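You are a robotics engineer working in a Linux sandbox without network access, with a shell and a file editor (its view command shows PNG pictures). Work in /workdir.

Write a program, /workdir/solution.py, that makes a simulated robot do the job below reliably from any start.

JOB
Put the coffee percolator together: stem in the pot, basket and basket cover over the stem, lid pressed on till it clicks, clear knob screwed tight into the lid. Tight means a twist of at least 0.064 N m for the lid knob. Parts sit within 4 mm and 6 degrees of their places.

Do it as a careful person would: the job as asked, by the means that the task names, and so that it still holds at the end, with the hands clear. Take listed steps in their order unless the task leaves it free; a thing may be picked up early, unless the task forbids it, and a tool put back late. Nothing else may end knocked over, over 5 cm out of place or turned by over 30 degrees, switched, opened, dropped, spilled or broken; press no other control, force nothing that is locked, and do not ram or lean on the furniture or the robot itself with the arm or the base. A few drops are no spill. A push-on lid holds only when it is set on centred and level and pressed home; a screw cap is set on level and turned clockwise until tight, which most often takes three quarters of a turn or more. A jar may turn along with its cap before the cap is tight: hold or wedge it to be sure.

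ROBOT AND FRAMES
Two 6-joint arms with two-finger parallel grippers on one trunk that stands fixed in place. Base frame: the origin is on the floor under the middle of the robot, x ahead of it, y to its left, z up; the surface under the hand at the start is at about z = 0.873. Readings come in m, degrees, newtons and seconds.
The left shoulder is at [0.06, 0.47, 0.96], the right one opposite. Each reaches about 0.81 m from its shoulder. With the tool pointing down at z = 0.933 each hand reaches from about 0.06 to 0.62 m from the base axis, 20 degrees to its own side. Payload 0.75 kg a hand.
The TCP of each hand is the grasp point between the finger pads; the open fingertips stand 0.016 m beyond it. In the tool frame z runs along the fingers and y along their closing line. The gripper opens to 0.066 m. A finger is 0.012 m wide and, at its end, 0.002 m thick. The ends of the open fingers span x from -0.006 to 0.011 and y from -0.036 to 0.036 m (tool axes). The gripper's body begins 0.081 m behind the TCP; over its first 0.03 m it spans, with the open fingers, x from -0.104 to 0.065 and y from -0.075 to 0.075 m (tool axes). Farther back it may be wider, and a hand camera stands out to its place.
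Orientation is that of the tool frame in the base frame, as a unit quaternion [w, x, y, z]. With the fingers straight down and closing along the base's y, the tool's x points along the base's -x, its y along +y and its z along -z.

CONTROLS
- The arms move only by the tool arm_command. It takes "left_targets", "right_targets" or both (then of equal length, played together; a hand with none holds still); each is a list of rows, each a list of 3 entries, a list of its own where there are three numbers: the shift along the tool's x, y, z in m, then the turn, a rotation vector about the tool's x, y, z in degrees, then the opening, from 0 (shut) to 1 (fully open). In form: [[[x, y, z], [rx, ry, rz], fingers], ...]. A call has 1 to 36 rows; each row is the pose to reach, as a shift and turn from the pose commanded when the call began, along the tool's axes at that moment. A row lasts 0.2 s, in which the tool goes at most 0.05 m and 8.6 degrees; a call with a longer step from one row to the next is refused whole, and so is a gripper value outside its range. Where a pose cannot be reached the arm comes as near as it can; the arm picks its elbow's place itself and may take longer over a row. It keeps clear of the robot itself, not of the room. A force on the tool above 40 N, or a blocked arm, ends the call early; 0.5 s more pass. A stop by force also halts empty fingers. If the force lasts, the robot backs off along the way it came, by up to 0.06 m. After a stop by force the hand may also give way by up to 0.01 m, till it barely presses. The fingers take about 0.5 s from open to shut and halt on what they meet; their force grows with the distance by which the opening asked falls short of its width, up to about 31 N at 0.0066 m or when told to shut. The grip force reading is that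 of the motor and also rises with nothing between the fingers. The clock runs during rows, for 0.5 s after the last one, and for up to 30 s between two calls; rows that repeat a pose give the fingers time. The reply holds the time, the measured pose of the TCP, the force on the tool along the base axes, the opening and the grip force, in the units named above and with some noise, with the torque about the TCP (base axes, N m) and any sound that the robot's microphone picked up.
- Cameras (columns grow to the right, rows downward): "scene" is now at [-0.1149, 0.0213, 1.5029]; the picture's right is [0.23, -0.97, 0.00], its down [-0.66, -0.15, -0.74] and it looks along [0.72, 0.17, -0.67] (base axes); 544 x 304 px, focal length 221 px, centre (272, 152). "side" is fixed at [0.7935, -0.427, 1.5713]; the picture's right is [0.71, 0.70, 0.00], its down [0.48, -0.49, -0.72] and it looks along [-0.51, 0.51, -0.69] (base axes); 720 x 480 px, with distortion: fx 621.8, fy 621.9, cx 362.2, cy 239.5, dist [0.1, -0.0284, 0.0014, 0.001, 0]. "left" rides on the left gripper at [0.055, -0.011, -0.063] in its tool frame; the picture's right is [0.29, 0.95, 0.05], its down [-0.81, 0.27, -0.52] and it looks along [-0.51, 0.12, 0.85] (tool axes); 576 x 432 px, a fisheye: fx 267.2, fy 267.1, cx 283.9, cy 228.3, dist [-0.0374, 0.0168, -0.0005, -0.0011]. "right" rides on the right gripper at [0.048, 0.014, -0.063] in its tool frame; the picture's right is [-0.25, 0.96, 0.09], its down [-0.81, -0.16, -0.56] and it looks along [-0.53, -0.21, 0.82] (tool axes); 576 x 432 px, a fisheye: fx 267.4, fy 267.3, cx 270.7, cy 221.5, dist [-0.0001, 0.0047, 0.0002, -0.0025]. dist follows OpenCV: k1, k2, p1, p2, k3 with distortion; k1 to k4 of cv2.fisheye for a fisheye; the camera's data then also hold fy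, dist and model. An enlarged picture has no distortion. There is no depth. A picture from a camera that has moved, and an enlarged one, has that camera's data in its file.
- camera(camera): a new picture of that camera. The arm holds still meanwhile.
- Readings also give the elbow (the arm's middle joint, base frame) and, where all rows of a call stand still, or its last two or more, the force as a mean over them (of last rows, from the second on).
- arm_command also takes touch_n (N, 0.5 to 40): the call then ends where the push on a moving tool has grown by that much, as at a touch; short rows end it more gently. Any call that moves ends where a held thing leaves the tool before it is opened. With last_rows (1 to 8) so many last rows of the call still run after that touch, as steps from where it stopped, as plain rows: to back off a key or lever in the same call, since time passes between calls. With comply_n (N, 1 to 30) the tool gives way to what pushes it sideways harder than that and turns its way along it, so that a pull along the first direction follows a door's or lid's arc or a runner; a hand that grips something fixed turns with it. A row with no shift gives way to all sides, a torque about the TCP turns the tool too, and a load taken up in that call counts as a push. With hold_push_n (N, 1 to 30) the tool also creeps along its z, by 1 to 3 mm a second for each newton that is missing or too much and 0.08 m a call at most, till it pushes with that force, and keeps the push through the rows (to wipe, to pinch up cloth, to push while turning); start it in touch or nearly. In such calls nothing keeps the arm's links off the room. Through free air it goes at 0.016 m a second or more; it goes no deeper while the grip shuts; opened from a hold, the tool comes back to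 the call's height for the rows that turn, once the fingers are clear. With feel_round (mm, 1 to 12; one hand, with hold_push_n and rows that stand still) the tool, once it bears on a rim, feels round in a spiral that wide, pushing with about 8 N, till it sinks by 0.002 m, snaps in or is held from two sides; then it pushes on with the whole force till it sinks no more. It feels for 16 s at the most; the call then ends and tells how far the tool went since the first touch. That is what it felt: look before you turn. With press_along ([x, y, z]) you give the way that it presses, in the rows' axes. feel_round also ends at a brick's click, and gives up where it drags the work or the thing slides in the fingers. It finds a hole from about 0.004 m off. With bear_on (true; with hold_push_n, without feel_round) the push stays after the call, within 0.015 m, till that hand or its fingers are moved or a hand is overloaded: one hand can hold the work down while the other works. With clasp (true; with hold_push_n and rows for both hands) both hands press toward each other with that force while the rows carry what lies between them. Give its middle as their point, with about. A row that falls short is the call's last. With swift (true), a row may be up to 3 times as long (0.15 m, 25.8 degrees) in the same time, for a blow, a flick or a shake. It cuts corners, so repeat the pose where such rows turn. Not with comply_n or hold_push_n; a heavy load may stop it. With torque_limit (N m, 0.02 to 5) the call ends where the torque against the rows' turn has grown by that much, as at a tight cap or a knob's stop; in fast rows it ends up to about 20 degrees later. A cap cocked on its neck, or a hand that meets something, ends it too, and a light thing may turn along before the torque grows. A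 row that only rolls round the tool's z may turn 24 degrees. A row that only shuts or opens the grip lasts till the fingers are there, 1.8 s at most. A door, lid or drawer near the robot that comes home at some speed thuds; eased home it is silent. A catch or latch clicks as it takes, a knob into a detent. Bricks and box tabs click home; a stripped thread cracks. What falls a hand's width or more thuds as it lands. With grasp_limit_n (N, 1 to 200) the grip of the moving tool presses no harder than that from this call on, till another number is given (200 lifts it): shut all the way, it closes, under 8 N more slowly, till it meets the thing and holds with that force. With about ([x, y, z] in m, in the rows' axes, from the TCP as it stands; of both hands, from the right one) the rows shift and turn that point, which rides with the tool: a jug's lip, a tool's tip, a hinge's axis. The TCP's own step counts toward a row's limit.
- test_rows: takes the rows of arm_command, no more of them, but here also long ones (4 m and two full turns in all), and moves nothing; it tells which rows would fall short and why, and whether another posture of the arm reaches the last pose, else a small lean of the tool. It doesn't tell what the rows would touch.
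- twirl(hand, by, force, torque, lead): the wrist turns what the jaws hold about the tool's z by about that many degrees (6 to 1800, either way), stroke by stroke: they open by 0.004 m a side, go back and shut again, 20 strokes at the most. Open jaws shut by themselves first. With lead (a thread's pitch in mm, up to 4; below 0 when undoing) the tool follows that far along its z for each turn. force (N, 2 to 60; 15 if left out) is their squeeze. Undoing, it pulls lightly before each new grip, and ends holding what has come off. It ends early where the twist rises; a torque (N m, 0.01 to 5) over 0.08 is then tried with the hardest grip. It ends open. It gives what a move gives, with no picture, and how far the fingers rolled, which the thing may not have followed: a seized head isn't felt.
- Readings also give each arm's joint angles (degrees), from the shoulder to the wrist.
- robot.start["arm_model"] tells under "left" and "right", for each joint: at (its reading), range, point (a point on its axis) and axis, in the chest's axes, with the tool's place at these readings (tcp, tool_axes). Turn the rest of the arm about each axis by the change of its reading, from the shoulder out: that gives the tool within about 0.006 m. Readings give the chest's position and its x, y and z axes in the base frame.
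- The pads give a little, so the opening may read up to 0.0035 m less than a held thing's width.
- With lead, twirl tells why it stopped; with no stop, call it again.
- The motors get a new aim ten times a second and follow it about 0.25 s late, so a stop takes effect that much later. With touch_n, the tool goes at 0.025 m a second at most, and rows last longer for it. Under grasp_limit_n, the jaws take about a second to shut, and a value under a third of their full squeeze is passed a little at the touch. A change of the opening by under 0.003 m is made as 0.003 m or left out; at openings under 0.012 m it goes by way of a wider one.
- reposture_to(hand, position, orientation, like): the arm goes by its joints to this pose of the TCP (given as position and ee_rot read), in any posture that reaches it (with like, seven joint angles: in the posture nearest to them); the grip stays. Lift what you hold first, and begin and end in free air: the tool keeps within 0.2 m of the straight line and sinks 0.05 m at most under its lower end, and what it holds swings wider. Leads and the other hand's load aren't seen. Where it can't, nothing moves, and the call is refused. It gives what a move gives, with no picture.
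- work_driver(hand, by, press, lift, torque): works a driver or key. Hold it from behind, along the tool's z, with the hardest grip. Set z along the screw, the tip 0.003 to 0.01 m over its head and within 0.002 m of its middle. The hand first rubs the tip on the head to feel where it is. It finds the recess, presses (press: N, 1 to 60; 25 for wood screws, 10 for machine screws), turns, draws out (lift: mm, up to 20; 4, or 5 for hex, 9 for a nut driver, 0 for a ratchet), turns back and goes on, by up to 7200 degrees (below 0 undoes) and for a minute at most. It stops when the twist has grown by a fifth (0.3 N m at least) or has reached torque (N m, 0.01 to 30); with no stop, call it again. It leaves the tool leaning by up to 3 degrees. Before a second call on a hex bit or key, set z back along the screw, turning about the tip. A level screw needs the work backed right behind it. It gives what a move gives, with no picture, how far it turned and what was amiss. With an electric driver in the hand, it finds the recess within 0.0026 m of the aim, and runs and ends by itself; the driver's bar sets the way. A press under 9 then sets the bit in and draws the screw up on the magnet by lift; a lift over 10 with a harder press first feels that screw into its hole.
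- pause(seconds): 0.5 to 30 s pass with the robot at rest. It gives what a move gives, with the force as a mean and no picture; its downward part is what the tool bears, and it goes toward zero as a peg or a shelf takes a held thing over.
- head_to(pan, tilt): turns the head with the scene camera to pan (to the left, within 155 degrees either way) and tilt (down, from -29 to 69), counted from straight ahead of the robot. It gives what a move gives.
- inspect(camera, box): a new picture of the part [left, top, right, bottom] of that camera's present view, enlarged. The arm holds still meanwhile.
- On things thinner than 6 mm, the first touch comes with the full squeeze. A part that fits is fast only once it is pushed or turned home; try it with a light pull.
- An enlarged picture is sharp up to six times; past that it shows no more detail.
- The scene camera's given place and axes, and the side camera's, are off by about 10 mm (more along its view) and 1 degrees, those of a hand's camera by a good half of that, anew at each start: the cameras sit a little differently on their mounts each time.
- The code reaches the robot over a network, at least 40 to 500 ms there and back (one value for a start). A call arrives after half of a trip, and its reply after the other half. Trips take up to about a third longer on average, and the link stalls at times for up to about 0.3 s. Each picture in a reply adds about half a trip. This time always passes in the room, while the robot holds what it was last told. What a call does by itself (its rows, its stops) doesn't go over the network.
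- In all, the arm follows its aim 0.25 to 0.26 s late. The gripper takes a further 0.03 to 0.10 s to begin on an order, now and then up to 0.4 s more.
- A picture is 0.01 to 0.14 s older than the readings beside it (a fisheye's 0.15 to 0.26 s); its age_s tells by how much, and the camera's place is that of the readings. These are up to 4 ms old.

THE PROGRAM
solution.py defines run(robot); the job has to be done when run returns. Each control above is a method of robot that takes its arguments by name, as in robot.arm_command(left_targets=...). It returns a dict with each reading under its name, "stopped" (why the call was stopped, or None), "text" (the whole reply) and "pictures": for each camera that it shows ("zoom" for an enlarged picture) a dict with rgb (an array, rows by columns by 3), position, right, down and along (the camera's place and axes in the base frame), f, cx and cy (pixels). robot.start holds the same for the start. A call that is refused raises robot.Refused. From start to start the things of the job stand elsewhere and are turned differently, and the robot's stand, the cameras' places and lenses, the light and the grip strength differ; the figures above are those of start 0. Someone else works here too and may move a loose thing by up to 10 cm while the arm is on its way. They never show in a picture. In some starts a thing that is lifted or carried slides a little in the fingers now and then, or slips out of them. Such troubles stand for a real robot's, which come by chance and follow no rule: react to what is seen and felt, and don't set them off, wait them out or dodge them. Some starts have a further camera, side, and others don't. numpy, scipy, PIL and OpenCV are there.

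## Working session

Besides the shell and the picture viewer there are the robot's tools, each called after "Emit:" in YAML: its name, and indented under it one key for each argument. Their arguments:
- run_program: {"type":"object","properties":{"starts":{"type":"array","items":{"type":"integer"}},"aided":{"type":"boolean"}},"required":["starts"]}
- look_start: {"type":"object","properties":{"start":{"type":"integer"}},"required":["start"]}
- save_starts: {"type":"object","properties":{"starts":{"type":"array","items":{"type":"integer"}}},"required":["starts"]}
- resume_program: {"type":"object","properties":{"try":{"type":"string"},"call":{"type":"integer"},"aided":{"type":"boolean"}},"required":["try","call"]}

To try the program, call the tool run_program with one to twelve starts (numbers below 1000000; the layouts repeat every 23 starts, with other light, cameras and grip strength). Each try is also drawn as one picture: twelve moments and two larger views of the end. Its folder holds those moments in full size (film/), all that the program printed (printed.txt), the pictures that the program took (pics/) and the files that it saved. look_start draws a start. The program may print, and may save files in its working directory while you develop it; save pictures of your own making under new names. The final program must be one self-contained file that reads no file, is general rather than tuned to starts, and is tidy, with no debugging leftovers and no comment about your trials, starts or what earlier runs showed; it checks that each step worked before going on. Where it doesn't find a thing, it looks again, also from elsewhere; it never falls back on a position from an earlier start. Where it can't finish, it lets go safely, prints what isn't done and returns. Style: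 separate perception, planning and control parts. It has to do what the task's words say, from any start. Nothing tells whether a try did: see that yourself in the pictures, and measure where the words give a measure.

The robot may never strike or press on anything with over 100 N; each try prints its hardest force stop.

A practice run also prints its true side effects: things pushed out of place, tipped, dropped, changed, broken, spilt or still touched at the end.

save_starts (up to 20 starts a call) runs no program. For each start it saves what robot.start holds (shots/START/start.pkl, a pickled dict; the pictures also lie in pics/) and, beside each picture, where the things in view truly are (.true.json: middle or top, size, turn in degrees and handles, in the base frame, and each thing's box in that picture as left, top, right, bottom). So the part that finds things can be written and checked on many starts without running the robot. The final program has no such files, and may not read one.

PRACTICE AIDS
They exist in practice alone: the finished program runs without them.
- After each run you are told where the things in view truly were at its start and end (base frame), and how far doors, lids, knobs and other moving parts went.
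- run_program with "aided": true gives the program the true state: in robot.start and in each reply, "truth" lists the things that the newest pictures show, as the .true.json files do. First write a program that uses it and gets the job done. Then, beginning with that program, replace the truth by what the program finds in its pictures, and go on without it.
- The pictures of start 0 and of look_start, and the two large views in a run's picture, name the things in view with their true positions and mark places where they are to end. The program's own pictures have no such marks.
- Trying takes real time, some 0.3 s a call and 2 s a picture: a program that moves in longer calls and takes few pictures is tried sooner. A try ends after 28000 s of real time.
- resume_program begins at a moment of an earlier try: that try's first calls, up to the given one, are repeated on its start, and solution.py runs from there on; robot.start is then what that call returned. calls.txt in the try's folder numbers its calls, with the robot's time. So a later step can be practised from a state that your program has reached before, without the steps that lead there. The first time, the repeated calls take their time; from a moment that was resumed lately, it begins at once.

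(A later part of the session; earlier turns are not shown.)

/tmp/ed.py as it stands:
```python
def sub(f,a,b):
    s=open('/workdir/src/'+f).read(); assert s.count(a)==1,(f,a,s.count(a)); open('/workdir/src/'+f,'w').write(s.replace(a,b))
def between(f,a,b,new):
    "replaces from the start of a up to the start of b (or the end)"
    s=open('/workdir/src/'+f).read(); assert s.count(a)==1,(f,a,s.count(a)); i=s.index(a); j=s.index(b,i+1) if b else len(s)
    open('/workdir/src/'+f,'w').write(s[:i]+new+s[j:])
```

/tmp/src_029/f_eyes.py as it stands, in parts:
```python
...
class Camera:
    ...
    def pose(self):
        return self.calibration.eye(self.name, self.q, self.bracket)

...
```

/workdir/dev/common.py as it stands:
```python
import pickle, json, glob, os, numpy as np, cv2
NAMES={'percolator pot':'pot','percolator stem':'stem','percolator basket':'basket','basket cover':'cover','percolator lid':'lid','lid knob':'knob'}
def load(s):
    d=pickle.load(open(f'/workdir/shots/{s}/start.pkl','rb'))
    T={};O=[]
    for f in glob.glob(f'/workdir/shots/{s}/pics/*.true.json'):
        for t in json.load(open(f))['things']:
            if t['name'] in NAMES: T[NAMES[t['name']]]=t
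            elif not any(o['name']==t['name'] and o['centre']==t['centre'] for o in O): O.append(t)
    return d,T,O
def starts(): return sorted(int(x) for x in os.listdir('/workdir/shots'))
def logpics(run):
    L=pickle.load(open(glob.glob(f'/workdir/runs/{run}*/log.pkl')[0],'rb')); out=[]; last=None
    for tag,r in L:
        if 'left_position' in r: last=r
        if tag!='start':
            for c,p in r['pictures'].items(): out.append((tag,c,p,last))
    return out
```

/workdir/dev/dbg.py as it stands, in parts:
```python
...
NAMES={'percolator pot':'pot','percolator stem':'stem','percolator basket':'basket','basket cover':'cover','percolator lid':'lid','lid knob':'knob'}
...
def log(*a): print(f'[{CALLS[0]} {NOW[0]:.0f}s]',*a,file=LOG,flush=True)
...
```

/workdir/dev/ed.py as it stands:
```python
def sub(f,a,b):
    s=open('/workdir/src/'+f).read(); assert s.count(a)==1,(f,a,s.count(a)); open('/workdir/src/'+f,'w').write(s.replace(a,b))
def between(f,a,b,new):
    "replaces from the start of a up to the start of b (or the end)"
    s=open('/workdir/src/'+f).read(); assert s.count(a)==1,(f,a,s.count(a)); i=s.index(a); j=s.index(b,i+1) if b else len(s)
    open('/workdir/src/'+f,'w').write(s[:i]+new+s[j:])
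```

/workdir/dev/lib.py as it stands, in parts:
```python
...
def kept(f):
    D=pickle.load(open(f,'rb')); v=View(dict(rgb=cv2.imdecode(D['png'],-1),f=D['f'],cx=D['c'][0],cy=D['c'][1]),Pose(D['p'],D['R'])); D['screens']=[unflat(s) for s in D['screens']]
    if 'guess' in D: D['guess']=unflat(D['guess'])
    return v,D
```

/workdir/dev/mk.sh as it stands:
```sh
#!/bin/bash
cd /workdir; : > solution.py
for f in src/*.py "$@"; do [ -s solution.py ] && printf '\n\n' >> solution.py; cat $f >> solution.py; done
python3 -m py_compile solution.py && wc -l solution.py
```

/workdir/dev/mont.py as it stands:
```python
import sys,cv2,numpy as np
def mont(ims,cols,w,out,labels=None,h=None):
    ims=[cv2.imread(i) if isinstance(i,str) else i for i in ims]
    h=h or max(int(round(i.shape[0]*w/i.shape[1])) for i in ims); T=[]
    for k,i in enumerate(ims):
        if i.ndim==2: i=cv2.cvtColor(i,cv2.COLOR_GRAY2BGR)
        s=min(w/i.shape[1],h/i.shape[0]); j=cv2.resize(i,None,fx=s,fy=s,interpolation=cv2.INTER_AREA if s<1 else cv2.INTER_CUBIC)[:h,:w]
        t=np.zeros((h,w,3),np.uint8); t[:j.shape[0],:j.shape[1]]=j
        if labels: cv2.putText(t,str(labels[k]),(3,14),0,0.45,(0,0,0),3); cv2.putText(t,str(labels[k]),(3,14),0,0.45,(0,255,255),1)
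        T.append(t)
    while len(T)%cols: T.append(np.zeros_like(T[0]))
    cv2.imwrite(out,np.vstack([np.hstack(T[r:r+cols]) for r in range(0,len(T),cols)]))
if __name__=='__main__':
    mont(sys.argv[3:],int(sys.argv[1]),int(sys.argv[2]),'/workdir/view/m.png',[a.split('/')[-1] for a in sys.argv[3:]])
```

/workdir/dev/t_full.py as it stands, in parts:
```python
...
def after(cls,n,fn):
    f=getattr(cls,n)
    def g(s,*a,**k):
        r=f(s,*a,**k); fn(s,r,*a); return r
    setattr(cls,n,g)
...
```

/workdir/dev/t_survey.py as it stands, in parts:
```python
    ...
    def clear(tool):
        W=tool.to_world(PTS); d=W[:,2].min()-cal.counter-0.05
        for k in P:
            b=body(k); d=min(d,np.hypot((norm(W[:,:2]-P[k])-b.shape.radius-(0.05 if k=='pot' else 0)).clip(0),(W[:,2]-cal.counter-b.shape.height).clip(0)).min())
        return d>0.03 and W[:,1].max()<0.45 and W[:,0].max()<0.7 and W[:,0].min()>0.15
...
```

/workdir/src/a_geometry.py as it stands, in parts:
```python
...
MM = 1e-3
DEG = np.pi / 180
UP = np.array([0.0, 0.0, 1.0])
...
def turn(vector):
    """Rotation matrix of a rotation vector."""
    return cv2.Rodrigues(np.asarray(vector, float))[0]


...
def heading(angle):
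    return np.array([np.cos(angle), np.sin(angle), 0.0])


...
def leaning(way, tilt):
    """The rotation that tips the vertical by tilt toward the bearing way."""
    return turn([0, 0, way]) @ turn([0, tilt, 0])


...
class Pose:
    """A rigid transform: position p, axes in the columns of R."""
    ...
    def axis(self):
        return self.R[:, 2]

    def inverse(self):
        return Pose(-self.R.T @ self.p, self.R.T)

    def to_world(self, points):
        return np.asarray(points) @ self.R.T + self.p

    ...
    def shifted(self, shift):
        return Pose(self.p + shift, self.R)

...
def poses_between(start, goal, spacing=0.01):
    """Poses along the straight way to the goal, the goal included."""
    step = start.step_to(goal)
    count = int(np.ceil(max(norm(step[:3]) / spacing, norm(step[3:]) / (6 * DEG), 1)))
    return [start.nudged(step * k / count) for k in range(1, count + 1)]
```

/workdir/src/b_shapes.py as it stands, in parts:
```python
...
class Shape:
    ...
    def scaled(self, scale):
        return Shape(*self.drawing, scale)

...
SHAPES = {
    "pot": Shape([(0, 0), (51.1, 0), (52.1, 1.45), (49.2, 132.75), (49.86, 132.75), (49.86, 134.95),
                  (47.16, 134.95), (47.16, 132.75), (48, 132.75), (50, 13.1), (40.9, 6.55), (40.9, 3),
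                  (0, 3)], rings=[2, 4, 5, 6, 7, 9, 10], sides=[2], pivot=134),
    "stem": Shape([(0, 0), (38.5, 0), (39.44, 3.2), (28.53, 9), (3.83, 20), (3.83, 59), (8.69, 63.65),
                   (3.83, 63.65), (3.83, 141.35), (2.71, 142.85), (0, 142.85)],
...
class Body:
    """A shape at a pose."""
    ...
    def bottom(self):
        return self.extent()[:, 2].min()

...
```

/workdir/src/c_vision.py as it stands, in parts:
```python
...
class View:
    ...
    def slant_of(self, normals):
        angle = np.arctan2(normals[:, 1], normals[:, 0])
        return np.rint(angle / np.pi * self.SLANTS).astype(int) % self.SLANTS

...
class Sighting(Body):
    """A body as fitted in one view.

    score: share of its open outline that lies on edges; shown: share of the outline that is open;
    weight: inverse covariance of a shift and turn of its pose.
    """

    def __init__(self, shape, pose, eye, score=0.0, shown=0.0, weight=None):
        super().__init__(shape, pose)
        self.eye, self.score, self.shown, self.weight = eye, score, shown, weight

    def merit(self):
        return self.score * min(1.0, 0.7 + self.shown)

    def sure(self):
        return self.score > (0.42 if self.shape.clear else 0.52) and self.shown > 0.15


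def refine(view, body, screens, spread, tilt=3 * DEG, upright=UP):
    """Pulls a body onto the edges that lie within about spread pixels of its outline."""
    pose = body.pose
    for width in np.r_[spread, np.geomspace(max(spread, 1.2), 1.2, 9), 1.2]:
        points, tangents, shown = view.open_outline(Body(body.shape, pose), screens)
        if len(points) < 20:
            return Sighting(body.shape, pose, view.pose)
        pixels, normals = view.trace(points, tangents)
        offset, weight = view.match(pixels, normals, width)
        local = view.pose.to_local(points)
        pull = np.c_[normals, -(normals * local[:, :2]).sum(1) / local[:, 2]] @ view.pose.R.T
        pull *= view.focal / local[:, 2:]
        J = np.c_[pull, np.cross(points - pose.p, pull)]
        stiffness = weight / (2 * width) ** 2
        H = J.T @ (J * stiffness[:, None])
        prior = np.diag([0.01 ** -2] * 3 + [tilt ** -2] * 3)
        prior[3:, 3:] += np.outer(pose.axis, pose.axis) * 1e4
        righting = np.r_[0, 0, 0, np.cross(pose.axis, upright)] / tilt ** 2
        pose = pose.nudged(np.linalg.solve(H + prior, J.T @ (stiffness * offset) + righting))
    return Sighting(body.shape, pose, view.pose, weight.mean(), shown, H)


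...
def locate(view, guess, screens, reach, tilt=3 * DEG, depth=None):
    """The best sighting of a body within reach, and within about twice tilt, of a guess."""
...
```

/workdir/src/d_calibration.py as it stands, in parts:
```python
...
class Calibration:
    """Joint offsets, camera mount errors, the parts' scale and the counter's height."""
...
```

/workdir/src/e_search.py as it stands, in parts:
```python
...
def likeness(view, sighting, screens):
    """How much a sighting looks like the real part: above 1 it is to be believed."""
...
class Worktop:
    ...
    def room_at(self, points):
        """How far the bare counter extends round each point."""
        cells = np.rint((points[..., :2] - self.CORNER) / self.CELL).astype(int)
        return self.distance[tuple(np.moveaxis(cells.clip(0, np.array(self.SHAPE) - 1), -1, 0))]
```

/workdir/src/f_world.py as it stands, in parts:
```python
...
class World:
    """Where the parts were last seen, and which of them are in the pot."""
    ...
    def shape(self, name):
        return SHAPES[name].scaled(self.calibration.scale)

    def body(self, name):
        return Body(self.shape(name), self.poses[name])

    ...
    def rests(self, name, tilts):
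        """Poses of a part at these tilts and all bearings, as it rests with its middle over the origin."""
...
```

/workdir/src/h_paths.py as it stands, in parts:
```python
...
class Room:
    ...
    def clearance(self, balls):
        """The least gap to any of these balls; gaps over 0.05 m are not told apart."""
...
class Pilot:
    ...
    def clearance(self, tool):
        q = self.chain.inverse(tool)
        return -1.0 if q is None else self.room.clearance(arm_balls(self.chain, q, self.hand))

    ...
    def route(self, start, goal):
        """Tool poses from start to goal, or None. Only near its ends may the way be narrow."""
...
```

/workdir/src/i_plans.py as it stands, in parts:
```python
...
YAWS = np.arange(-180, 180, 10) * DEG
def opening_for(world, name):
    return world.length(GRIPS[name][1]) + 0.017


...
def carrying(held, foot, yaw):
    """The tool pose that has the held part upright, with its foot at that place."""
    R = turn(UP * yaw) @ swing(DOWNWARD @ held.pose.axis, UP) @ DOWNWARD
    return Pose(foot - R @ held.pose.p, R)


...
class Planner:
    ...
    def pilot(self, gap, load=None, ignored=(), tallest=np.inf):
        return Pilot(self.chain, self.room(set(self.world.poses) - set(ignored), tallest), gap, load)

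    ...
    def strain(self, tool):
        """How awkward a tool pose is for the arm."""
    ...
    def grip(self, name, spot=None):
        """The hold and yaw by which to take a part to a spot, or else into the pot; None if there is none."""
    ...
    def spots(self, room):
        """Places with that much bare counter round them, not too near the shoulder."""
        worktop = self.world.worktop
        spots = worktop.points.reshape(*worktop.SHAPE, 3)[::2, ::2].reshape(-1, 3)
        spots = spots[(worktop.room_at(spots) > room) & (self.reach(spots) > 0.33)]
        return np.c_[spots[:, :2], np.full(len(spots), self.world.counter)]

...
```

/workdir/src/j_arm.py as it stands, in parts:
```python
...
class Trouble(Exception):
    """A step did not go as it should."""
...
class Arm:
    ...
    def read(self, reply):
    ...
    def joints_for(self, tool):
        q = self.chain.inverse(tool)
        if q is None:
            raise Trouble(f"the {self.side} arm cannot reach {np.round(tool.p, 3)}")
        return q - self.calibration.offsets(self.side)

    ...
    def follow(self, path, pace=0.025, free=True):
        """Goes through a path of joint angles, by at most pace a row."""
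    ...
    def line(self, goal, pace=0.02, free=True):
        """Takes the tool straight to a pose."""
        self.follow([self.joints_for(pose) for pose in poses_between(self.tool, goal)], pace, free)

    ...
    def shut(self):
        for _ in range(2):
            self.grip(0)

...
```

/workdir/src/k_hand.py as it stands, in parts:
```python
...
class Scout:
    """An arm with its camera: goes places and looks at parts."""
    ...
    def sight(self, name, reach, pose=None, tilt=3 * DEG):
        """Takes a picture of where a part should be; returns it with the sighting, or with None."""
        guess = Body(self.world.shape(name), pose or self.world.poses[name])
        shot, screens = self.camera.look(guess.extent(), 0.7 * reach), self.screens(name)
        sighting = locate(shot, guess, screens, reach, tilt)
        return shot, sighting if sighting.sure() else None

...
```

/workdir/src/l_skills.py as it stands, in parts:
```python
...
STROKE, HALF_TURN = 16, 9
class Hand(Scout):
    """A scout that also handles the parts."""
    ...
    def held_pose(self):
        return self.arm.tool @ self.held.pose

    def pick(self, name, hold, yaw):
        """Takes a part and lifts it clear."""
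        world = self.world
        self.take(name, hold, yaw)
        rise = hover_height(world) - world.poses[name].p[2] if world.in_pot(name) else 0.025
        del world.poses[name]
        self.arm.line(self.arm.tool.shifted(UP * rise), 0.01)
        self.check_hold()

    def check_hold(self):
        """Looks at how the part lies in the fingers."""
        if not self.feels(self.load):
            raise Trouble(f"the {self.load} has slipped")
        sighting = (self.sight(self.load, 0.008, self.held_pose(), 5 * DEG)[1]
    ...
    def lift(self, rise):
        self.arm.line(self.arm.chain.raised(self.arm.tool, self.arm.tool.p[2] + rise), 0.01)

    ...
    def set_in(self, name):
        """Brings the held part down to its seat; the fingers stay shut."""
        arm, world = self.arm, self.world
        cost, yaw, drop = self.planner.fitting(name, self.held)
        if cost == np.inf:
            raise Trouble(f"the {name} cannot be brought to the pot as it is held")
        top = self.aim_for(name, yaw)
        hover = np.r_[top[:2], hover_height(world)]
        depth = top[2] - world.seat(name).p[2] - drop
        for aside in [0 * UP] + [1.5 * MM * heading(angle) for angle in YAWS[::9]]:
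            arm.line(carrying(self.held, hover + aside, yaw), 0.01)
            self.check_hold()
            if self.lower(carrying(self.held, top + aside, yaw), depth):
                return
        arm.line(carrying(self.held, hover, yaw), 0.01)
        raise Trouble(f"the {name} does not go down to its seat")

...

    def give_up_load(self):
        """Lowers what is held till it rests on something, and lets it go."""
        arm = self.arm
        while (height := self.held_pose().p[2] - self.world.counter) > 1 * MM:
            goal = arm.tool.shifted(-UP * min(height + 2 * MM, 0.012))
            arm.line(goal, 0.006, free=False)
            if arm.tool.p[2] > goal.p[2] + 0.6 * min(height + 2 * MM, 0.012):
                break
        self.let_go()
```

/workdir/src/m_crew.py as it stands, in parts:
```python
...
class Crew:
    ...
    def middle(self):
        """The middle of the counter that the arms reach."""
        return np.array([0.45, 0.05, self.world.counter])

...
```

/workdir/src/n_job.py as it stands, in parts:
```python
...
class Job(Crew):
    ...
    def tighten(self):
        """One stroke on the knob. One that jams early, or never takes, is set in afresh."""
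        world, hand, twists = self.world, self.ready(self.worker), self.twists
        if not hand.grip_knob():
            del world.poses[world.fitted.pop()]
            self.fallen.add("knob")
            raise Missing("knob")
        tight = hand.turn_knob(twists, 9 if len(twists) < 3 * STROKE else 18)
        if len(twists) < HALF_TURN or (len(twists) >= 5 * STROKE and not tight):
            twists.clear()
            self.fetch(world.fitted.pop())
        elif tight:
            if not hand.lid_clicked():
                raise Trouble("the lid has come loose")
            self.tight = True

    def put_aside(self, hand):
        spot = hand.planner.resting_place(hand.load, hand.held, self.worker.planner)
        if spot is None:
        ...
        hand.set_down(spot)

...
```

View /workdir/view/m.png

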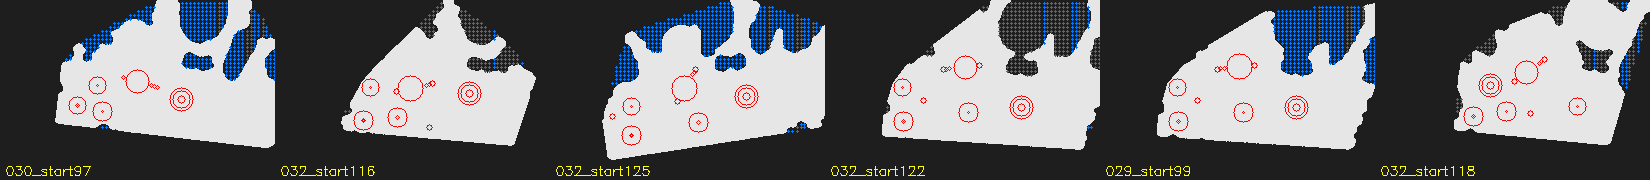

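```bash
cd /workdir/dev && python3 - <<'E'
from ed import *
sub('l_skills.py','''        for aside in [0 * UP] + [1.5 * MM * heading(angle) for angle in YAWS[::9]]:
            arm.line(carrying(self.held, hover + aside, yaw), 0.01)
            self.check_hold()
''','''        self.check_hold()
        for aside in [0 * UP] + [1.5 * MM * heading(angle) for angle in YAWS[::9]]:
            arm.line(carrying(self.held, hover + aside, yaw), 0.01)
            if not self.held.shape.clear:
                self.check_hold()
''')
sub('l_skills.py','''    def give_up_load(self):''','''    def take_off_knob(self):
        """Lifts the knob between the fingers off the lid, unless the lid comes along; tells whether it did."""
        arm, world = self.arm, self.world
        arm.shut()
        start = arm.tool
        self.lift(0.04)
        if not self.sight("lid", 0.008)[1]:
            arm.line(start, 0.006, free=False)
            arm.grip(opening_for(world, "knob"))
            return False
        self.load = world.fitted.pop()
        self.held = Body(world.shape("knob"), start.inverse() @ world.poses.pop("knob"))
        return True

    def give_up_load(self):''')
between('n_job.py','''        if len(twists) < HALF_TURN or (len''','''        elif tight:''','''        if len(twists) < HALF_TURN or (len(twists) >= 4 * STROKE and not tight):
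            if not hand.take_off_knob():
                raise Trouble("the knob neither comes tight nor comes off")
            twists.clear()
            self.fallen.add("knob")
            self.put_aside(hand)
''')
E
cat > t_drop.py <<'E'
# dev only: lets parts fall on purpose, to exercise the recovery
DROPS={'stem':1,'knob':1}; TILT={'stem':35,'knob':25}
RNG=[None]; _go=Scout.go
def tell(robot,name):
    for cam in ('scene',):
        for t in robot._r.camera(camera=cam).get('truth',[]):
            if NAMES.get(t['name'])==name: log('  TRUTH',name,np.array(t['centre'])/MM,'tilt',t['tilt'],'yaw',t['yaw'])
        CALLS[0]+=1
def go(s,goals):
    if not DROPS.get(s.load): return _go(s,goals)
    arm=s.arm; rng=RNG[0]; pilot=s.planner.pilot(arm.gap,s.held); route=next(filter(None,(pilot.route(arm.tool,g) for g in goals)),None)
    ok=[k for k,p in enumerate(route) if s.world.worktop.room_at(p.to_world(s.held.pose.p))>0.07]
    if not ok: return _go(s,goals)
    DROPS[s.load]-=1; route=route[:rng.choice(ok)+1]; R=turn(heading(rng.uniform(0,6.3))*TILT.get(s.load,0)*DEG); end=Pose(route[-1].p+UP*0.02,R@route[-1].R)
    if pilot.clearance(end)>0.005: route+=poses_between(route[-1],end)
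    arm.follow([arm.joints_for(p) for p in route],0.02); log('DROP',s.load,s.held_pose().p/MM,s.held_pose().axis)
    arm.grip(arm.gap+0.02); arm.grip(0); tell(arm.robot,s.load); raise Trouble('dropped')
Scout.go=go
after(Hand,'let_go',lambda s,r,*a:None)
_run2=run
def run(robot):
    RNG[0]=np.random.default_rng(int(abs(sum(robot.start['left_contact_force'])*1000+robot.start['left_position'][0]*1e6))); _run2(robot)
E
cd .. && dev/mk.sh dev/dbg.py dev/t_full.py dev/t_drop.py
```

```text
2470 solution.py
```

Emit:
run_program:
  starts: [118,121,124,125]
  aided: true

```text
start 118: the program ran to its end; ended at 610 s after 308 calls; force stops 0; side effects: none; picture: runs/033_start118/film.png
truly, at the start (base frame, m): percolator pot middle [0.577, -0.025, 0.932], turned -55.0 degrees; percolator stem middle [0.398, 0.201, 0.936], turned -91.0 degrees; percolator basket middle [0.434, -0.217, 0.886], turned 180.0 degrees; basket cover middle [0.416, 0.069, 0.873], turned 126.0 degrees; percolator lid middle [0.52, 0.132, 0.88], turned -54.0 degrees; lid knob middle [0.408, -0.025, 0.878], turned 103.0 degrees; wooden spoon middle [0.353, 0.057, 0.71], turned -94.0 degrees; utensil drawer middle [0.429, -0.069, 0.734], slid to 0.0525 (shut 0.0, open 0.36)
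truly, at the end (base frame, m): percolator pot middle [0.414, 0.178, 0.932], turned -84.0 degrees; percolator stem middle [0.413, 0.19, 0.94], turned -90.0 degrees; percolator basket middle [0.412, 0.19, 0.955], turned -78.0 degrees; basket cover middle [0.412, 0.19, 0.983], turned 101.0 degrees; percolator lid middle [0.412, 0.191, 1.01], turned -113.0 degrees; lid knob middle [0.412, 0.191, 1.035], turned 15.0 degrees; enamel mug middle [0.576, -0.415, 0.903], turned 127.0 degrees; tea bag middle [0.593, -0.325, 0.866]
truly, parts that move: utensil drawer slides from 0 (shut) to 360 (open) mm: 52.5 at the start, 52.5 to 52.5 on the way, 52.5 at the end; dial turns from 0 (shut) to 355 (open) degrees: 0 at the start, 0 to 0 on the way, 0 at the end

start 121: the program ran to its end; ended at 444 s after 103 calls; force stops 0; side effects: perc stem on the floor; picture: runs/033_start121/film.png
truly, at the start (base frame, m): percolator pot middle [0.498, 0.128, 0.941], turned -147.0 degrees; percolator stem middle [0.336, 0.286, 0.945], turned 45.0 degrees; percolator basket middle [0.38, -0.108, 0.895], turned -155.0 degrees; basket cover middle [0.343, 0.113, 0.882], turned -111.0 degrees; percolator lid middle [0.454, 0.288, 0.889], turned 155.0 degrees; lid knob middle [0.416, 0.018, 0.887], turned 58.0 degrees; dial middle [0.562, 0.286, 0.92], turned to 0.0 degrees (shut 0.0, open 355.0); kitchen timer middle [0.562, 0.286, 0.89], turned -48.0 degrees; tea bag middle [0.58, -0.092, 0.876]; tea bag middle [0.583, -0.157, 0.876]; utensil drawer middle [0.423, 0.065, 0.743], slid to 0.0 (shut 0.0, open 0.36); enamel mug middle [0.605, -0.253, 0.91], turned 151.0 degrees
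truly, at the end (base frame, m): percolator pot middle [0.498, 0.128, 0.941], turned -147.0 degrees; percolator stem middle [0.079, 0.425, 0.024], turned 91.0 degrees; percolator basket middle [0.38, -0.108, 0.895], turned -155.0 degrees; basket cover middle [0.343, 0.113, 0.882], turned -111.0 degrees; percolator lid middle [0.454, 0.288, 0.889], turned 155.0 degrees; lid knob middle [0.416, 0.018, 0.887], turned 58.0 degrees; dial middle [0.562, 0.286, 0.92], turned to 0.0 degrees (shut 0.0, open 355.0); kitchen timer middle [0.562, 0.286, 0.89], turned -48.0 degrees; enamel mug middle [0.605, -0.253, 0.91], turned 151.0 degrees; dish brush middle [0.61, 0.396, 0.891], turned 6.0 degrees; enamel mug middle [0.654, -0.395, 0.91], turned -124.0 degrees
truly, parts that move: dial turns from 0 (shut) to 355 (open) degrees: 0 at the start, 0 to 0 on the way, 0 at the end; utensil drawer slides from 0 (shut) to 360 (open) mm: 0 at the start, 0 to 0 on the way, 0 at the end; spray bottle trigger turns from 0 (shut) to 20 (open) degrees: -0 at the start, -0 to -0 on the way, -0 at the end
Not done: the stem is not fitted; the basket is not fitted; the cover is not fitted; the lid is not fitted; the knob is not fitted; the knob is not screwed tight; there is no way to take the stem

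start 124: the program ran to its end; ended at 612 s after 154 calls; force stops 0; side effects: perc stem on the floor; picture: runs/033_start124/film.png
truly, at the start (base frame, m): percolator pot middle [0.517, 0.013, 0.929], turned 13.0 degrees; percolator stem middle [0.408, 0.26, 0.932], turned -48.0 degrees; percolator basket middle [0.371, -0.096, 0.885], turned -57.0 degrees; basket cover middle [0.346, 0.087, 0.873], turned -112.0 degrees; percolator lid middle [0.479, 0.167, 0.88], turned 75.0 degrees; lid knob middle [0.369, -0.006, 0.878], turned -88.0 degrees; dial middle [0.61, 0.226, 0.912], turned to 0.0 degrees (shut 0.0, open 355.0); tea bag middle [0.607, -0.127, 0.867]; kitchen timer middle [0.61, 0.226, 0.881], turned -65.0 degrees; utensil drawer middle [0.452, 0.031, 0.734], slid to 0.0 (shut 0.0, open 0.36); tea bag middle [0.61, -0.192, 0.867]
truly, at the end (base frame, m): percolator pot middle [0.501, 0.052, 0.929], turned 11.0 degrees; percolator stem middle [0.275, 0.66, 0.062], turned 87.0 degrees; percolator basket middle [0.371, -0.096, 0.885], turned -57.0 degrees; basket cover middle [0.346, 0.087, 0.873], turned -112.0 degrees; percolator lid middle [0.48, 0.166, 0.88], turned 76.0 degrees; lid knob middle [0.369, -0.006, 0.878], turned -88.0 degrees; dial middle [0.61, 0.226, 0.912], turned to 0.0 degrees (shut 0.0, open 355.0)
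truly, parts that move: dial turns from 0 (shut) to 355 (open) degrees: 0 at the start, 0 to 0 on the way, 0 at the end; utensil drawer slides from 0 (shut) to 360 (open) mm: 0 at the start, 0 to 0 on the way, 0 at the end; linen drawer slides from 0 (shut) to 360 (open) mm: 0 at the start, 0 to 0 on the way, 0 at the end
Not done: the stem is not fitted; the basket is not fitted; the cover is not fitted; the lid is not fitted; the knob is not fitted; the knob is not screwed tight; there is no way to take the stem

start 125: the program ran to its end; ended at 789 s after 169 calls; force stops 0; side effects: none; picture: runs/033_start125/film.png
truly, at the start (base frame, m): percolator pot middle [0.52, 0.052, 0.931], turned -31.0 degrees; percolator stem middle [0.325, 0.275, 0.935], turned 1.0 degrees; percolator basket middle [0.44, 0.271, 0.884], turned -62.0 degrees; basket cover middle [0.374, 0.006, 0.871], turned -66.0 degrees; percolator lid middle [0.474, -0.186, 0.878], turned 52.0 degrees; lid knob middle [0.403, 0.348, 0.876], turned 129.0 degrees; dial middle [0.585, 0.278, 0.909], turned to 0.0 degrees (shut 0.0, open 355.0); tea bag middle [0.606, -0.093, 0.865]; tea bag middle [0.613, -0.158, 0.865]; kitchen timer middle [0.585, 0.278, 0.879], turned -78.0 degrees; utensil drawer middle [0.444, 0.058, 0.732], slid to 0.0 (shut 0.0, open 0.36)
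truly, at the end (base frame, m): percolator pot middle [0.474, 0.119, 0.931], turned -33.0 degrees; percolator stem middle [0.424, 0.711, 0.013], turned 104.0 degrees; percolator basket middle [0.44, 0.271, 0.884], turned -62.0 degrees; basket cover middle [0.374, 0.006, 0.871], turned -66.0 degrees; percolator lid middle [0.474, -0.186, 0.878], turned 52.0 degrees; lid knob middle [0.403, 0.348, 0.876], turned 129.0 degrees; dial middle [0.585, 0.278, 0.909], turned to 0.0 degrees (shut 0.0, open 355.0); kitchen timer middle [0.585, 0.278, 0.879], turned -78.0 degrees; dish brush middle [0.619, 0.396, 0.882], turned 8.0 degrees
truly, parts that move: dial turns from 0 (shut) to 355 (open) degrees: 0 at the start, 0 to 0 on the way, 0 at the end; utensil drawer slides from 0 (shut) to 360 (open) mm: 0 at the start, 0 to 0 on the way, 0 at the end
Not done: the stem is not fitted; the basket is not fitted; the cover is not fitted; the lid is not fitted; the knob is not fitted; the knob is not screwed tight; the stem is not where it was expected
```

```bash
cd /workdir && for s in 118 121 124 125; do echo == $s; grep -A7 "DROP" runs/033_start$s/log.txt | grep -vE "RECOVER|TROUBLE dropped|FACE" | cut -c1-130; done; grep -h "examine" runs/033*/log.txt runs/032_start119/log.txt | grep -v None | cut -c1-110
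```

```text
== 118
[237 479s] DROP knob [395.6 -27.  942. ] [0.3 0.3 0.9]
[239 482s]   TRUTH knob [302. -99. 878.] tilt 0 yaw 104.0
[242 486s] SEEK  knob True
[244 490s]   v62 find knob left rests 1 lk 1.36 [301.  -94.  864.6] 1.00
[245 490s]   v63 examine knob sc 0.63 sh 1.00 [300.8 -94.3 878.8] tilt 0 way -115
== 121
[45 97s] DROP stem [ 361.1  222.3 1071. ] [ 0.2 -0.5  0.8]
[46 99s] !! thud, thud None
[47 100s]   TRUTH stem [ 70. 432.  24.] tilt 104 yaw 124.0
[50 102s] SEEK  stem True
[52 106s]   v16 find stem left rests 1 None
== 124
[60 131s] DROP stem [ 429.7  236.6 1050.6] [ 0.  -0.6  0.8]
[61 132s] !! thud, thud None
[62 134s]   TRUTH stem [275. 660.  62.] tilt 0 yaw 87.0
[65 137s] SEEK  stem True
[67 141s]   v15 find stem left rests 1 None
== 125
[62 126s] DROP stem [ 272.9  340.6 1051.6] [ 0.3 -0.5  0.8]
[63 127s] !! thud, thud None
[64 129s]   TRUTH stem [424. 711.  13.] tilt 104 yaw 104.0
[67 132s] SEEK  stem True
[69 138s]   v19 find stem left rests 1 None
[40 84s]   v15 examine knob sc 0.64 sh 1.00 [406.7 -21.  876.5] tilt 1 way 55
[245 490s]   v63 examine knob sc 0.63 sh 1.00 [300.8 -94.3 878.8] tilt 0 way -115
[36 68s]   v13 examine knob sc 0.57 sh 1.00 [424.7  17.8 886.1] tilt 0 way 169
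[90 332s]   v39 examine stem sc 0.57 sh 1.00 [ 555.2 -121.2  888.4] tilt 102 way -64
[35 75s]   v10 examine knob sc 0.63 sh 1.00 [370.3   0.4 873.7] tilt 0 way 37
[91 228s]   v27 examine stem sc 0.62 sh 0.81 [ 309.1 -388.1  882.2] tilt 104 way 92
[105 308s]   v33 examine stem sc 0.70 sh 0.66 [ 312.3 -341.5  844.2] tilt 103 way 93
[118 381s]   v39 examine stem sc 0.58 sh 0.81 [ 297.1 -318.6  891.5] tilt 101 way 95
[125 406s]   v43 examine stem sc 0.62 sh 0.95 [ 314.2 -414.3  924.4] tilt 103 way -84
[133 445s]   v47 examine stem sc 0.58 sh 0.98 [ 307.5 -328.6  863.4] tilt 105 way 92
[141 483s]   v51 examine stem sc 0.66 sh 0.94 [ 318.9 -419.9  843.7] tilt 106 way -84
[38 75s]   v14 examine knob sc 0.57 sh 1.00 [396.7 350.  872.8] tilt 0 way 84
[79 226s]   v25 examine stem sc 0.54 sh 0.55 [259.8  16.5 878.6] tilt 102 way 98
[92 304s]   v31 examine stem sc 0.58 sh 0.96 [268.1 -69.7 901.1] tilt 100 way -80
[118 398s]   v40 examine stem sc 0.60 sh 0.96 [267.4 -52.7 902.6] tilt 102 way -80
[137 567s]   v50 examine stem sc 0.52 sh 1.00 [247.6 -26.2 915.6] tilt 100 way -80
[154 696s]   v58 examine stem sc 0.60 sh 0.97 [263.9 -71.7 877.6] tilt 103 way -80
[163 741s]   v62 examine stem sc 0.55 sh 0.67 [245.5   1.4 910.2] tilt 104 way -80
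[39 93s]   v15 examine knob sc 0.60 sh 1.00 [306.6 118.6 887.5] tilt 0 way 48
[70 282s]   v31 examine stem sc 0.53 sh 0.68 [437.7 393.8 888.8] tilt 108 way 10
[90 394s]   v38 examine stem sc 0.60 sh 0.89 [574.3 405.7 919.8] tilt 103 way 2
```

```bash
cd /workdir && ls runs | tail -5 && python3 dev/mont.py 4 380 runs/033_start121/v039_exam_stem.jpg runs/033_start124/v027_exam_stem.jpg runs/033_start124/v033_exam_stem.jpg runs/033_start124/v051_exam_stem.jpg runs/033_start125/v031_exam_stem.jpg runs/033_start125/v040_exam_stem.jpg runs/032_start119/v031_exam_stem.jpg runs/032_start119/v038_exam_stem.jpg
```

```text
032_start126
033_start118
033_start121
033_start124
033_start125
```

View /workdir/view/m.png

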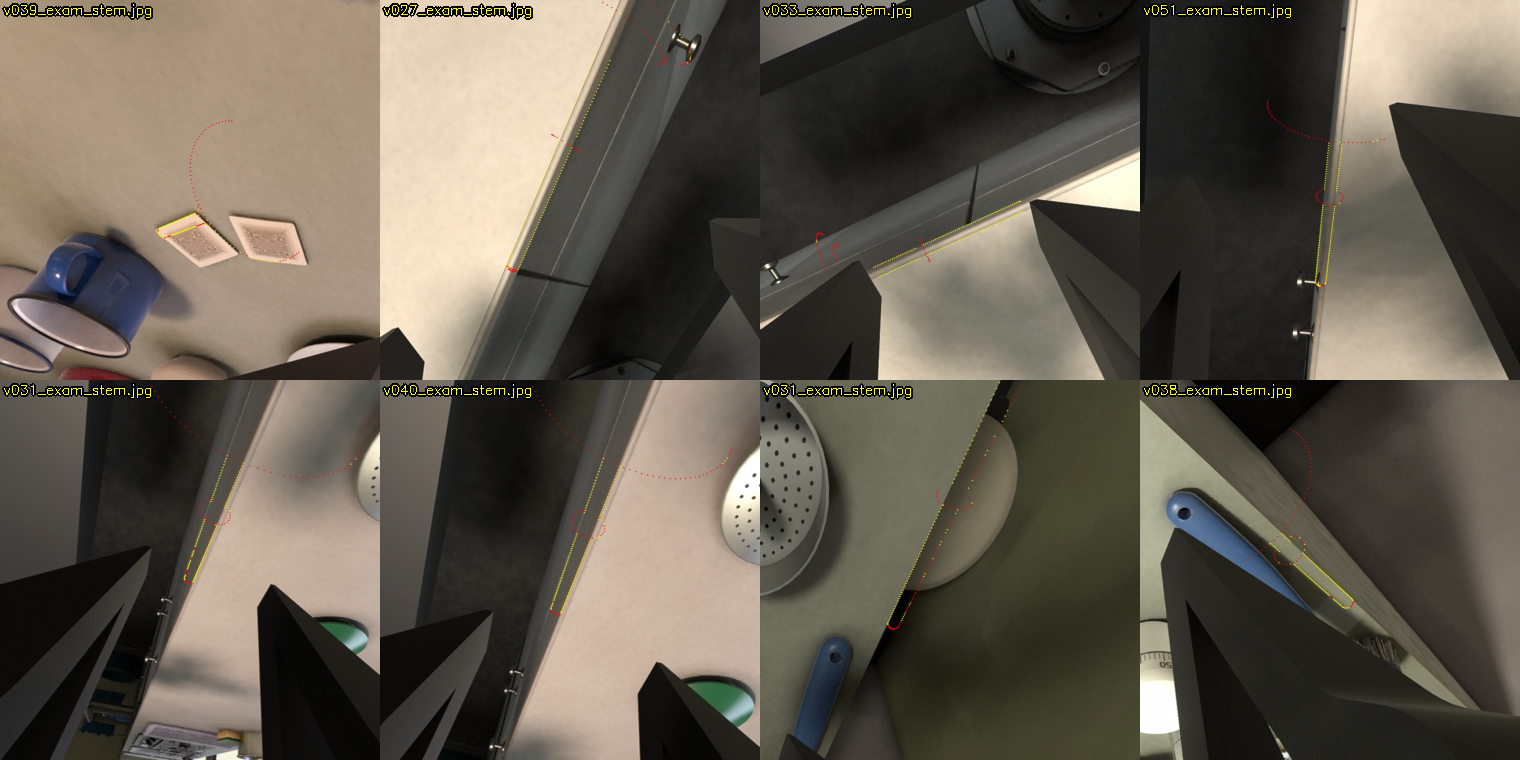

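```bash
cd /workdir/dev && python3 - <<'E'
from ed import *
sub('c_vision.py','''    return Sighting(body.shape, pose, view.pose, weight.mean(), shown, H)
''','''    slants = view.slant_of(normals)
    crowding = np.maximum(np.bincount(slants)[slants], 2 * len(slants) / view.SLANTS)
    return Sighting(body.shape, pose, view.pose, np.average(weight, weights=1 / crowding), shown, H)
''')
sub('c_vision.py','''    score: share of its open outline that lies on edges; shown: share of the outline that is open;
    weight: inverse covariance of a shift and turn of its pose.''','''    score: share of its open outline that lies on edges, long straight ones counting less;
    shown: share of the outline that is open; weight: inverse covariance of a shift and turn of its pose.''')
E
cat > rescore.py <<'E'
from lib import *
import re
out={}
for d in sorted(glob.glob('/workdir/runs/03[12]*')):
    if d.endswith('119'): continue
    for m in re.finditer(r'v(\d+) (stem|pot) sc ([\d.]+) sh ([\d.]+) lk \S+ r(\d+)',open(d+'/log.txt').read()):
        if float(m[3])<0.52 or (m[2]=='pot' and int(m[1])%3): continue
        v,D=kept(f'{d}/v{int(m[1]):03d}_{m[2]}.pkl'); g=locate(v,D['guess'],D['screens'],D['reach']); out.setdefault(m[2],[]).append((g.score,float(m[3]),g.shown,likeness(v,g,D['screens']),d[-12:]+' '+m[1]))
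for k,o in out.items():
    o.sort(); print(k,len(o),np.mean([x[0] for x in o]),np.mean([x[1] for x in o]))
    for x in o[:5]: print('   %.2f was %.2f sh %.2f lk %.2f %s'%x)
W=World(Calibration({},0.87))
for f in sorted(glob.glob('/workdir/runs/033_start12[45]/v0[2345]*exam_stem.pkl')):
    v,D=kept(f); W.shape=lambda n:SHAPES[n].scaled(D['scale'])
    print('%.2f'%max(locate(v,Body(W.shape('stem'),r.shifted(D['place'])),D['screens'],D['reach']).merit() for r in W.rests('stem',D['tilts'])),end=' ',flush=True)
E
timeout 560 python3 rescore.py; grep -h fingers ../runs/032*/log.txt | awk '{print $NF}' | sort | sed -n '1,3p;$p'
```

```text
stem 144 0.7626519768293041 0.78875
   0.57 was 0.60 sh 0.65 lk 1.03 032_start120 20
   0.62 was 0.64 sh 1.00 lk 1.07 /031_start97 4
   0.63 was 0.62 sh 0.62 lk 1.14 032_start125 26
   0.64 was 0.67 sh 0.81 lk 1.14 032_start123 10
   0.64 was 0.67 sh 0.76 lk 1.13 032_start123 6
pot 66 0.8411595602992709 0.841060606060606
   0.61 was 0.64 sh 0.25 lk 0.00 032_start121 24
   0.70 was 0.70 sh 0.70 lk 1.22 032_start122 51
   0.71 was 0.71 sh 0.53 lk 1.19 032_start126 36
   0.72 was 0.70 sh 0.40 lk 1.11 032_start116 39
   0.75 was 0.75 sh 0.70 lk 1.19 032_start125 42
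0.41 0.44 0.37 0.37 0.42 0.43 0.41 0.40 0.47 0.36 0.35 0.40 0.39 0.33 0.39 0.51
0.80
0.82
0.98
```

```bash
cd /workdir/dev && cat > t_drop.py <<'E'
# dev only: lays parts on their side on purpose, to exercise the recovery
DROPS={'stem':2,'knob':3}
RNG=[None]; _set_in=Hand.set_in
def tell(robot,name):
    for t in robot.camera(camera='scene').get('truth',[]):
        if NAMES.get(t['name'])==name: log('  TRUTH',name,np.array(t['centre'])/MM,'tilt',t['tilt'],'yaw',t['yaw'])
def set_in(s,name):
    if not DROPS.get(name): return _set_in(s,name)
    DROPS[name]-=1; arm,rng,W=s.arm,RNG[0],s.world; pilot=s.planner.pilot(arm.gap,s.held); spots=s.planner.spots(0.1 if name=='stem' else 0.08)
    for _ in range(30000):
        b=Body(s.held.shape,Pose(R=leaning(rng.uniform(0,6.3),rng.uniform(70,115)*DEG)@turn(UP*rng.uniform(0,6.3))))
        tool=b.pose.shifted(rng.choice(spots)-np.r_[b.middle[:2],b.bottom()-0.008])@s.held.pose.inverse()
        if tool.axis[2]<-0.2 and s.planner.strain(tool)<3 and pilot.clearance(tool)>0.012 and s.go([tool]): break
    else: log('NO DROP'); return _set_in(s,name)
    log('DROP',name,s.held_pose().p/MM,s.held_pose().axis); arm.grip(arm.gap+0.025); s.lift(0.05); arm.grip(0); tell(arm.robot,name); raise Trouble('dropped %s %d'%(name,DROPS[name]))
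Hand.set_in=set_in
_run2=run
def run(robot):
    RNG[0]=np.random.default_rng(int(abs(sum(robot.start['left_contact_force'])*1000+robot.start['left_position'][0]*1e6))); _run2(robot)
E
cd .. && dev/mk.sh dev/dbg.py dev/t_full.py dev/t_drop.py
```

```text
2469 solution.py
```

Emit:
run_program:
  starts: [117,123,124]
  aided: true

```text
start 117: the program ran to its end; ended at 983 s after 426 calls; force stops 0; side effects: none; picture: runs/034_start117/film.png
truly, at the start (base frame, m): percolator pot middle [0.553, 0.04, 0.932], turned -3.0 degrees; percolator stem middle [0.405, -0.035, 0.936], turned 153.0 degrees; percolator basket middle [0.446, -0.172, 0.885], turned -169.0 degrees; basket cover middle [0.54, 0.166, 0.872], turned 134.0 degrees; percolator lid middle [0.389, 0.167, 0.879], turned -94.0 degrees; lid knob middle [0.435, 0.05, 0.876], turned 48.0 degrees; tea bag middle [0.579, -0.207, 0.865]; dial middle [0.667, 0.175, 0.909], turned to 0.0 degrees (shut 0.0, open 355.0); tea bag middle [0.567, -0.271, 0.865]; wooden spoon middle [0.366, 0.115, 0.709], turned -96.0 degrees; kitchen timer middle [0.667, 0.175, 0.879], turned -99.0 degrees; utensil drawer middle [0.437, -0.013, 0.732], slid to 0.0278 (shut 0.0, open 0.36)
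truly, at the end (base frame, m): percolator pot middle [0.448, 0.224, 0.932], turned -25.0 degrees; percolator stem middle [0.435, 0.23, 0.94], turned 82.0 degrees; percolator basket middle [0.435, 0.23, 0.955], turned -154.0 degrees; basket cover middle [0.435, 0.23, 0.983], turned 159.0 degrees; percolator lid middle [0.436, 0.23, 1.01], turned -116.0 degrees; lid knob middle [0.436, 0.23, 1.035], turned -90.0 degrees; enamel mug middle [0.563, -0.356, 0.899], turned 128.0 degrees; tea bag middle [0.567, -0.271, 0.865]; enamel mug middle [0.598, -0.53, 0.899], turned -155.0 degrees
truly, parts that move: dial turns from 0 (shut) to 355 (open) degrees: 0 at the start, 0 to 0 on the way, 0 at the end; utensil drawer slides from 0 (shut) to 360 (open) mm: 27.8 at the start, 27.8 to 27.8 on the way, 27.8 at the end

start 123: the program ran to its end; ended at 417 s after 121 calls; force stops 0; side effects: none; picture: runs/034_start123/film.png
truly, at the start (base frame, m): percolator pot middle [0.508, 0.014, 0.931], turned -56.0 degrees; percolator stem middle [0.353, 0.227, 0.935], turned 62.0 degrees; percolator basket middle [0.351, -0.061, 0.888], turned -163.0 degrees; basket cover middle [0.358, 0.095, 0.876], turned -69.0 degrees; percolator lid middle [0.449, 0.192, 0.882], turned 175.0 degrees; lid knob middle [0.38, -0.173, 0.88], turned -49.0 degrees; dial middle [0.604, 0.182, 0.914], turned to 0.0 degrees (shut 0.0, open 355.0); kitchen timer middle [0.604, 0.182, 0.884], turned -79.0 degrees; utensil drawer middle [0.467, -0.046, 0.737], slid to 0.0 (shut 0.0, open 0.36); tea bag middle [0.613, -0.214, 0.87]
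truly, at the end (base frame, m): percolator pot middle [0.496, 0.055, 0.931], turned -53.0 degrees; percolator stem middle [0.379, -0.13, 0.887], turned 72.0 degrees; percolator basket middle [0.351, -0.061, 0.888], turned -163.0 degrees; basket cover middle [0.358, 0.095, 0.876], turned -69.0 degrees; percolator lid middle [0.449, 0.192, 0.882], turned 175.0 degrees; lid knob middle [0.38, -0.173, 0.88], turned -49.0 degrees; tea bag middle [0.612, -0.279, 0.87]
truly, parts that move: dial turns from 0 (shut) to 355 (open) degrees: 0 at the start, 0 to 0 on the way, 0 at the end; utensil drawer slides from 0 (shut) to 360 (open) mm: 0 at the start, 0 to 0 on the way, 0 at the end; spray bottle trigger turns from 0 (shut) to 20 (open) degrees: -0 at the start, -0 to -0 on the way, -0 at the end
Not done: the stem is not fitted; the basket is not fitted; the cover is not fitted; the lid is not fitted; the knob is not fitted; the knob is not screwed tight; there is no way to take the stem

start 124: the program ran to its end; ended at 788 s after 401 calls; force stops 0; side effects: none; picture: runs/034_start124/film.png
truly, at the start (base frame, m): percolator pot middle [0.517, 0.013, 0.929], turned 13.0 degrees; percolator stem middle [0.408, 0.26, 0.932], turned -48.0 degrees; percolator basket middle [0.371, -0.096, 0.885], turned -57.0 degrees; basket cover middle [0.346, 0.087, 0.873], turned -112.0 degrees; percolator lid middle [0.479, 0.167, 0.88], turned 75.0 degrees; lid knob middle [0.369, -0.006, 0.878], turned -88.0 degrees; dial middle [0.61, 0.226, 0.912], turned to 0.0 degrees (shut 0.0, open 355.0); tea bag middle [0.607, -0.127, 0.867]; kitchen timer middle [0.61, 0.226, 0.881], turned -65.0 degrees; utensil drawer middle [0.452, 0.031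, 0.734], slid to 0.0 (shut 0.0, open 0.36); tea bag middle [0.61, -0.192, 0.867]
truly, at the end (base frame, m): percolator pot middle [0.352, 0.138, 0.929], turned -14.0 degrees; percolator stem middle [0.339, 0.141, 0.936], turned -7.0 degrees; percolator basket middle [0.339, 0.141, 0.95], turned -46.0 degrees; basket cover middle [0.339, 0.141, 0.976], turned -108.0 degrees; percolator lid middle [0.34, 0.141, 1.002], turned 46.0 degrees; lid knob middle [0.34, 0.141, 1.025], turned 125.0 degrees; dial middle [0.61, 0.226, 0.912], turned to 0.0 degrees (shut 0.0, open 355.0)
truly, parts that move: dial turns from 0 (shut) to 355 (open) degrees: 0 at the start, 0 to 0 on the way, 0 at the end; utensil drawer slides from 0 (shut) to 360 (open) mm: 0 at the start, 0 to 0 on the way, 0 at the end
```

```bash
cd /workdir && for s in 117 123 124; do echo == $s; sed -n '/DROP/,$p' runs/034_start$s/log.txt | grep -E "DROP|TRUTH|examine|TROUBLE|RELOCATE|!!|find stem|find knob" | grep -v "TROUBLE dropped" | cut -c1-110 | uniq -f2| head -24; done
```

```text
== 117
[78 196s] DROP stem [520.9  82.2 907.9] [-0.7 -0.6  0.3]
[82 202s]   TRUTH stem [449.  -1. 883.] tilt 104 yaw 140.0
[86 211s]   v21 find stem left rests 1 None
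[86 211s]   v22 find stem left rests 35 lk 1.39 [500.2  50.2 900.6] -0.22
[87 211s]   v23 examine stem sc 0.85 sh 1.00 [445.3   4.8 886.7] tilt 103 way -138
[87 211s] RELOCATE  stem [519.  220.1 863.7]
[109 285s] TROUBLE the fingers do not get round the stem
[111 290s] RELOCATE  stem [519.  220.1 862.8]
[146 383s] DROP stem [ 621.  -106.5  912.9] [-0.7  0.7  0.1]
[150 389s]   TRUTH stem [555. -28. 883.] tilt 104 yaw -132.0
[156 410s]   v37 find stem right rests 1 None
[156 410s]   v38 find stem right rests 35 lk 1.35 [600.8 -77.2 903.8] -0.25
[157 410s]   v39 examine stem sc 0.89 sh 1.00 [551.1 -25.9 886.4] tilt 104 way 134
[157 410s] RELOCATE  stem [519.  220.1 862.8]
[180 490s] TROUBLE the stem is not where it was expected
[185 503s]   v45 find stem left rests 1 lk 1.15 [457.3 -54.1 863.3] 1.00
[222 576s] RELOCATE  basket [518.8 220.3 864.1]
[299 732s] RELOCATE  lid [436.  228.  862.8]
[352 845s] !! snap None
[364 866s] NO DROP
== 123
[69 154s] DROP stem [ 477.1 -173.9  909.7] [-0.8  0.5  0.3]
[73 160s]   TRUTH stem [ 384. -133.  887.] tilt 104 yaw 72.0
[97 225s]   v28 find stem right rests 1 None
[97 225s]   v29 find stem right rests 34 lk 1.08 [ 346.8 -114.7  865.8] -0.22
[98 225s]   v30 examine stem sc 0.64 sh 0.70 [ 407.  -138.7  861.7] tilt 104 way -22
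[98 225s] RELOCATE  stem [489.7  63.2 867.8]
[101 257s] TROUBLE the stem is not where it was expected
[107 278s]   v32 find stem left rests 1 None
[107 278s]   v33 find stem left rests 34 lk 1.22 [ 437.2 -161.6  904.5] -0.25
[108 278s]   v34 examine stem sc 0.74 sh 0.60 [ 378.  -131.4  887.9] tilt 104 way 154
[108 278s] RELOCATE  stem [489.7  63.2 867.8]
[108 278s] TROUBLE there is no way to take the stem
[110 314s] RELOCATE  stem [489.7  63.2 867.8]
[110 314s] TROUBLE there is no way to take the stem
[112 334s] RELOCATE  stem [489.7  63.2 867.8]
[112 334s] TROUBLE there is no way to take the stem
[114 353s] RELOCATE  stem [489.7  63.2 867.8]
[114 353s] TROUBLE there is no way to take the stem
[116 372s] RELOCATE  stem [489.7  63.2 867.8]
[116 372s] TROUBLE there is no way to take the stem
[118 391s] RELOCATE  stem [489.7  63.2 867.8]
[118 391s] TROUBLE there is no way to take the stem
== 124
[62 142s] DROP stem [ 513.7 -156.1  904.6] [-0.6  0.8  0.1]
[66 147s]   TRUTH stem [464. -88. 884.] tilt 104 yaw 6.0
[91 205s]   v26 find stem right rests 1 None
[91 205s]   v27 find stem right rests 34 lk 1.43 [ 501.7 -138.8  897.5] -0.24
[92 205s]   v28 examine stem sc 0.91 sh 1.00 [465.3 -83.1 881.5] tilt 104 way 122
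[92 205s] RELOCATE  lid [484.  156.  860.2]
[119 282s] RELOCATE  stem [483.7 157.2 860.5]
[139 332s] TROUBLE the stem is not where it was expected
[143 339s]   v39 find stem left rests 1 lk 1.37 [454.1  20.6 860.6] 1.00
[157 372s] DROP stem [360.5 186.8 902.5] [0.  1.  0.3]
[161 377s]   TRUTH stem [356. 281. 884.] tilt 104 yaw -8.0
[165 387s]   v42 find stem left rests 1 None
[165 387s]   v43 find stem left rests 34 lk 1.32 [358.8 225.  897.9] -0.25
[166 387s]   v44 examine stem sc 0.81 sh 0.72 [350.8 291.2 881.2] tilt 104 way 97
[166 387s] RELOCATE  stem [483.7 157.2 860.5]
[184 435s] TROUBLE the stem is not where it was expected
[188 442s]   v49 find stem left rests 1 lk 1.30 [319.4 199.6 862.6] 1.00
[228 507s] TROUBLE the fingers do not get round the basket
[318 650s] !! snap None
[332 672s] NO DROP
```

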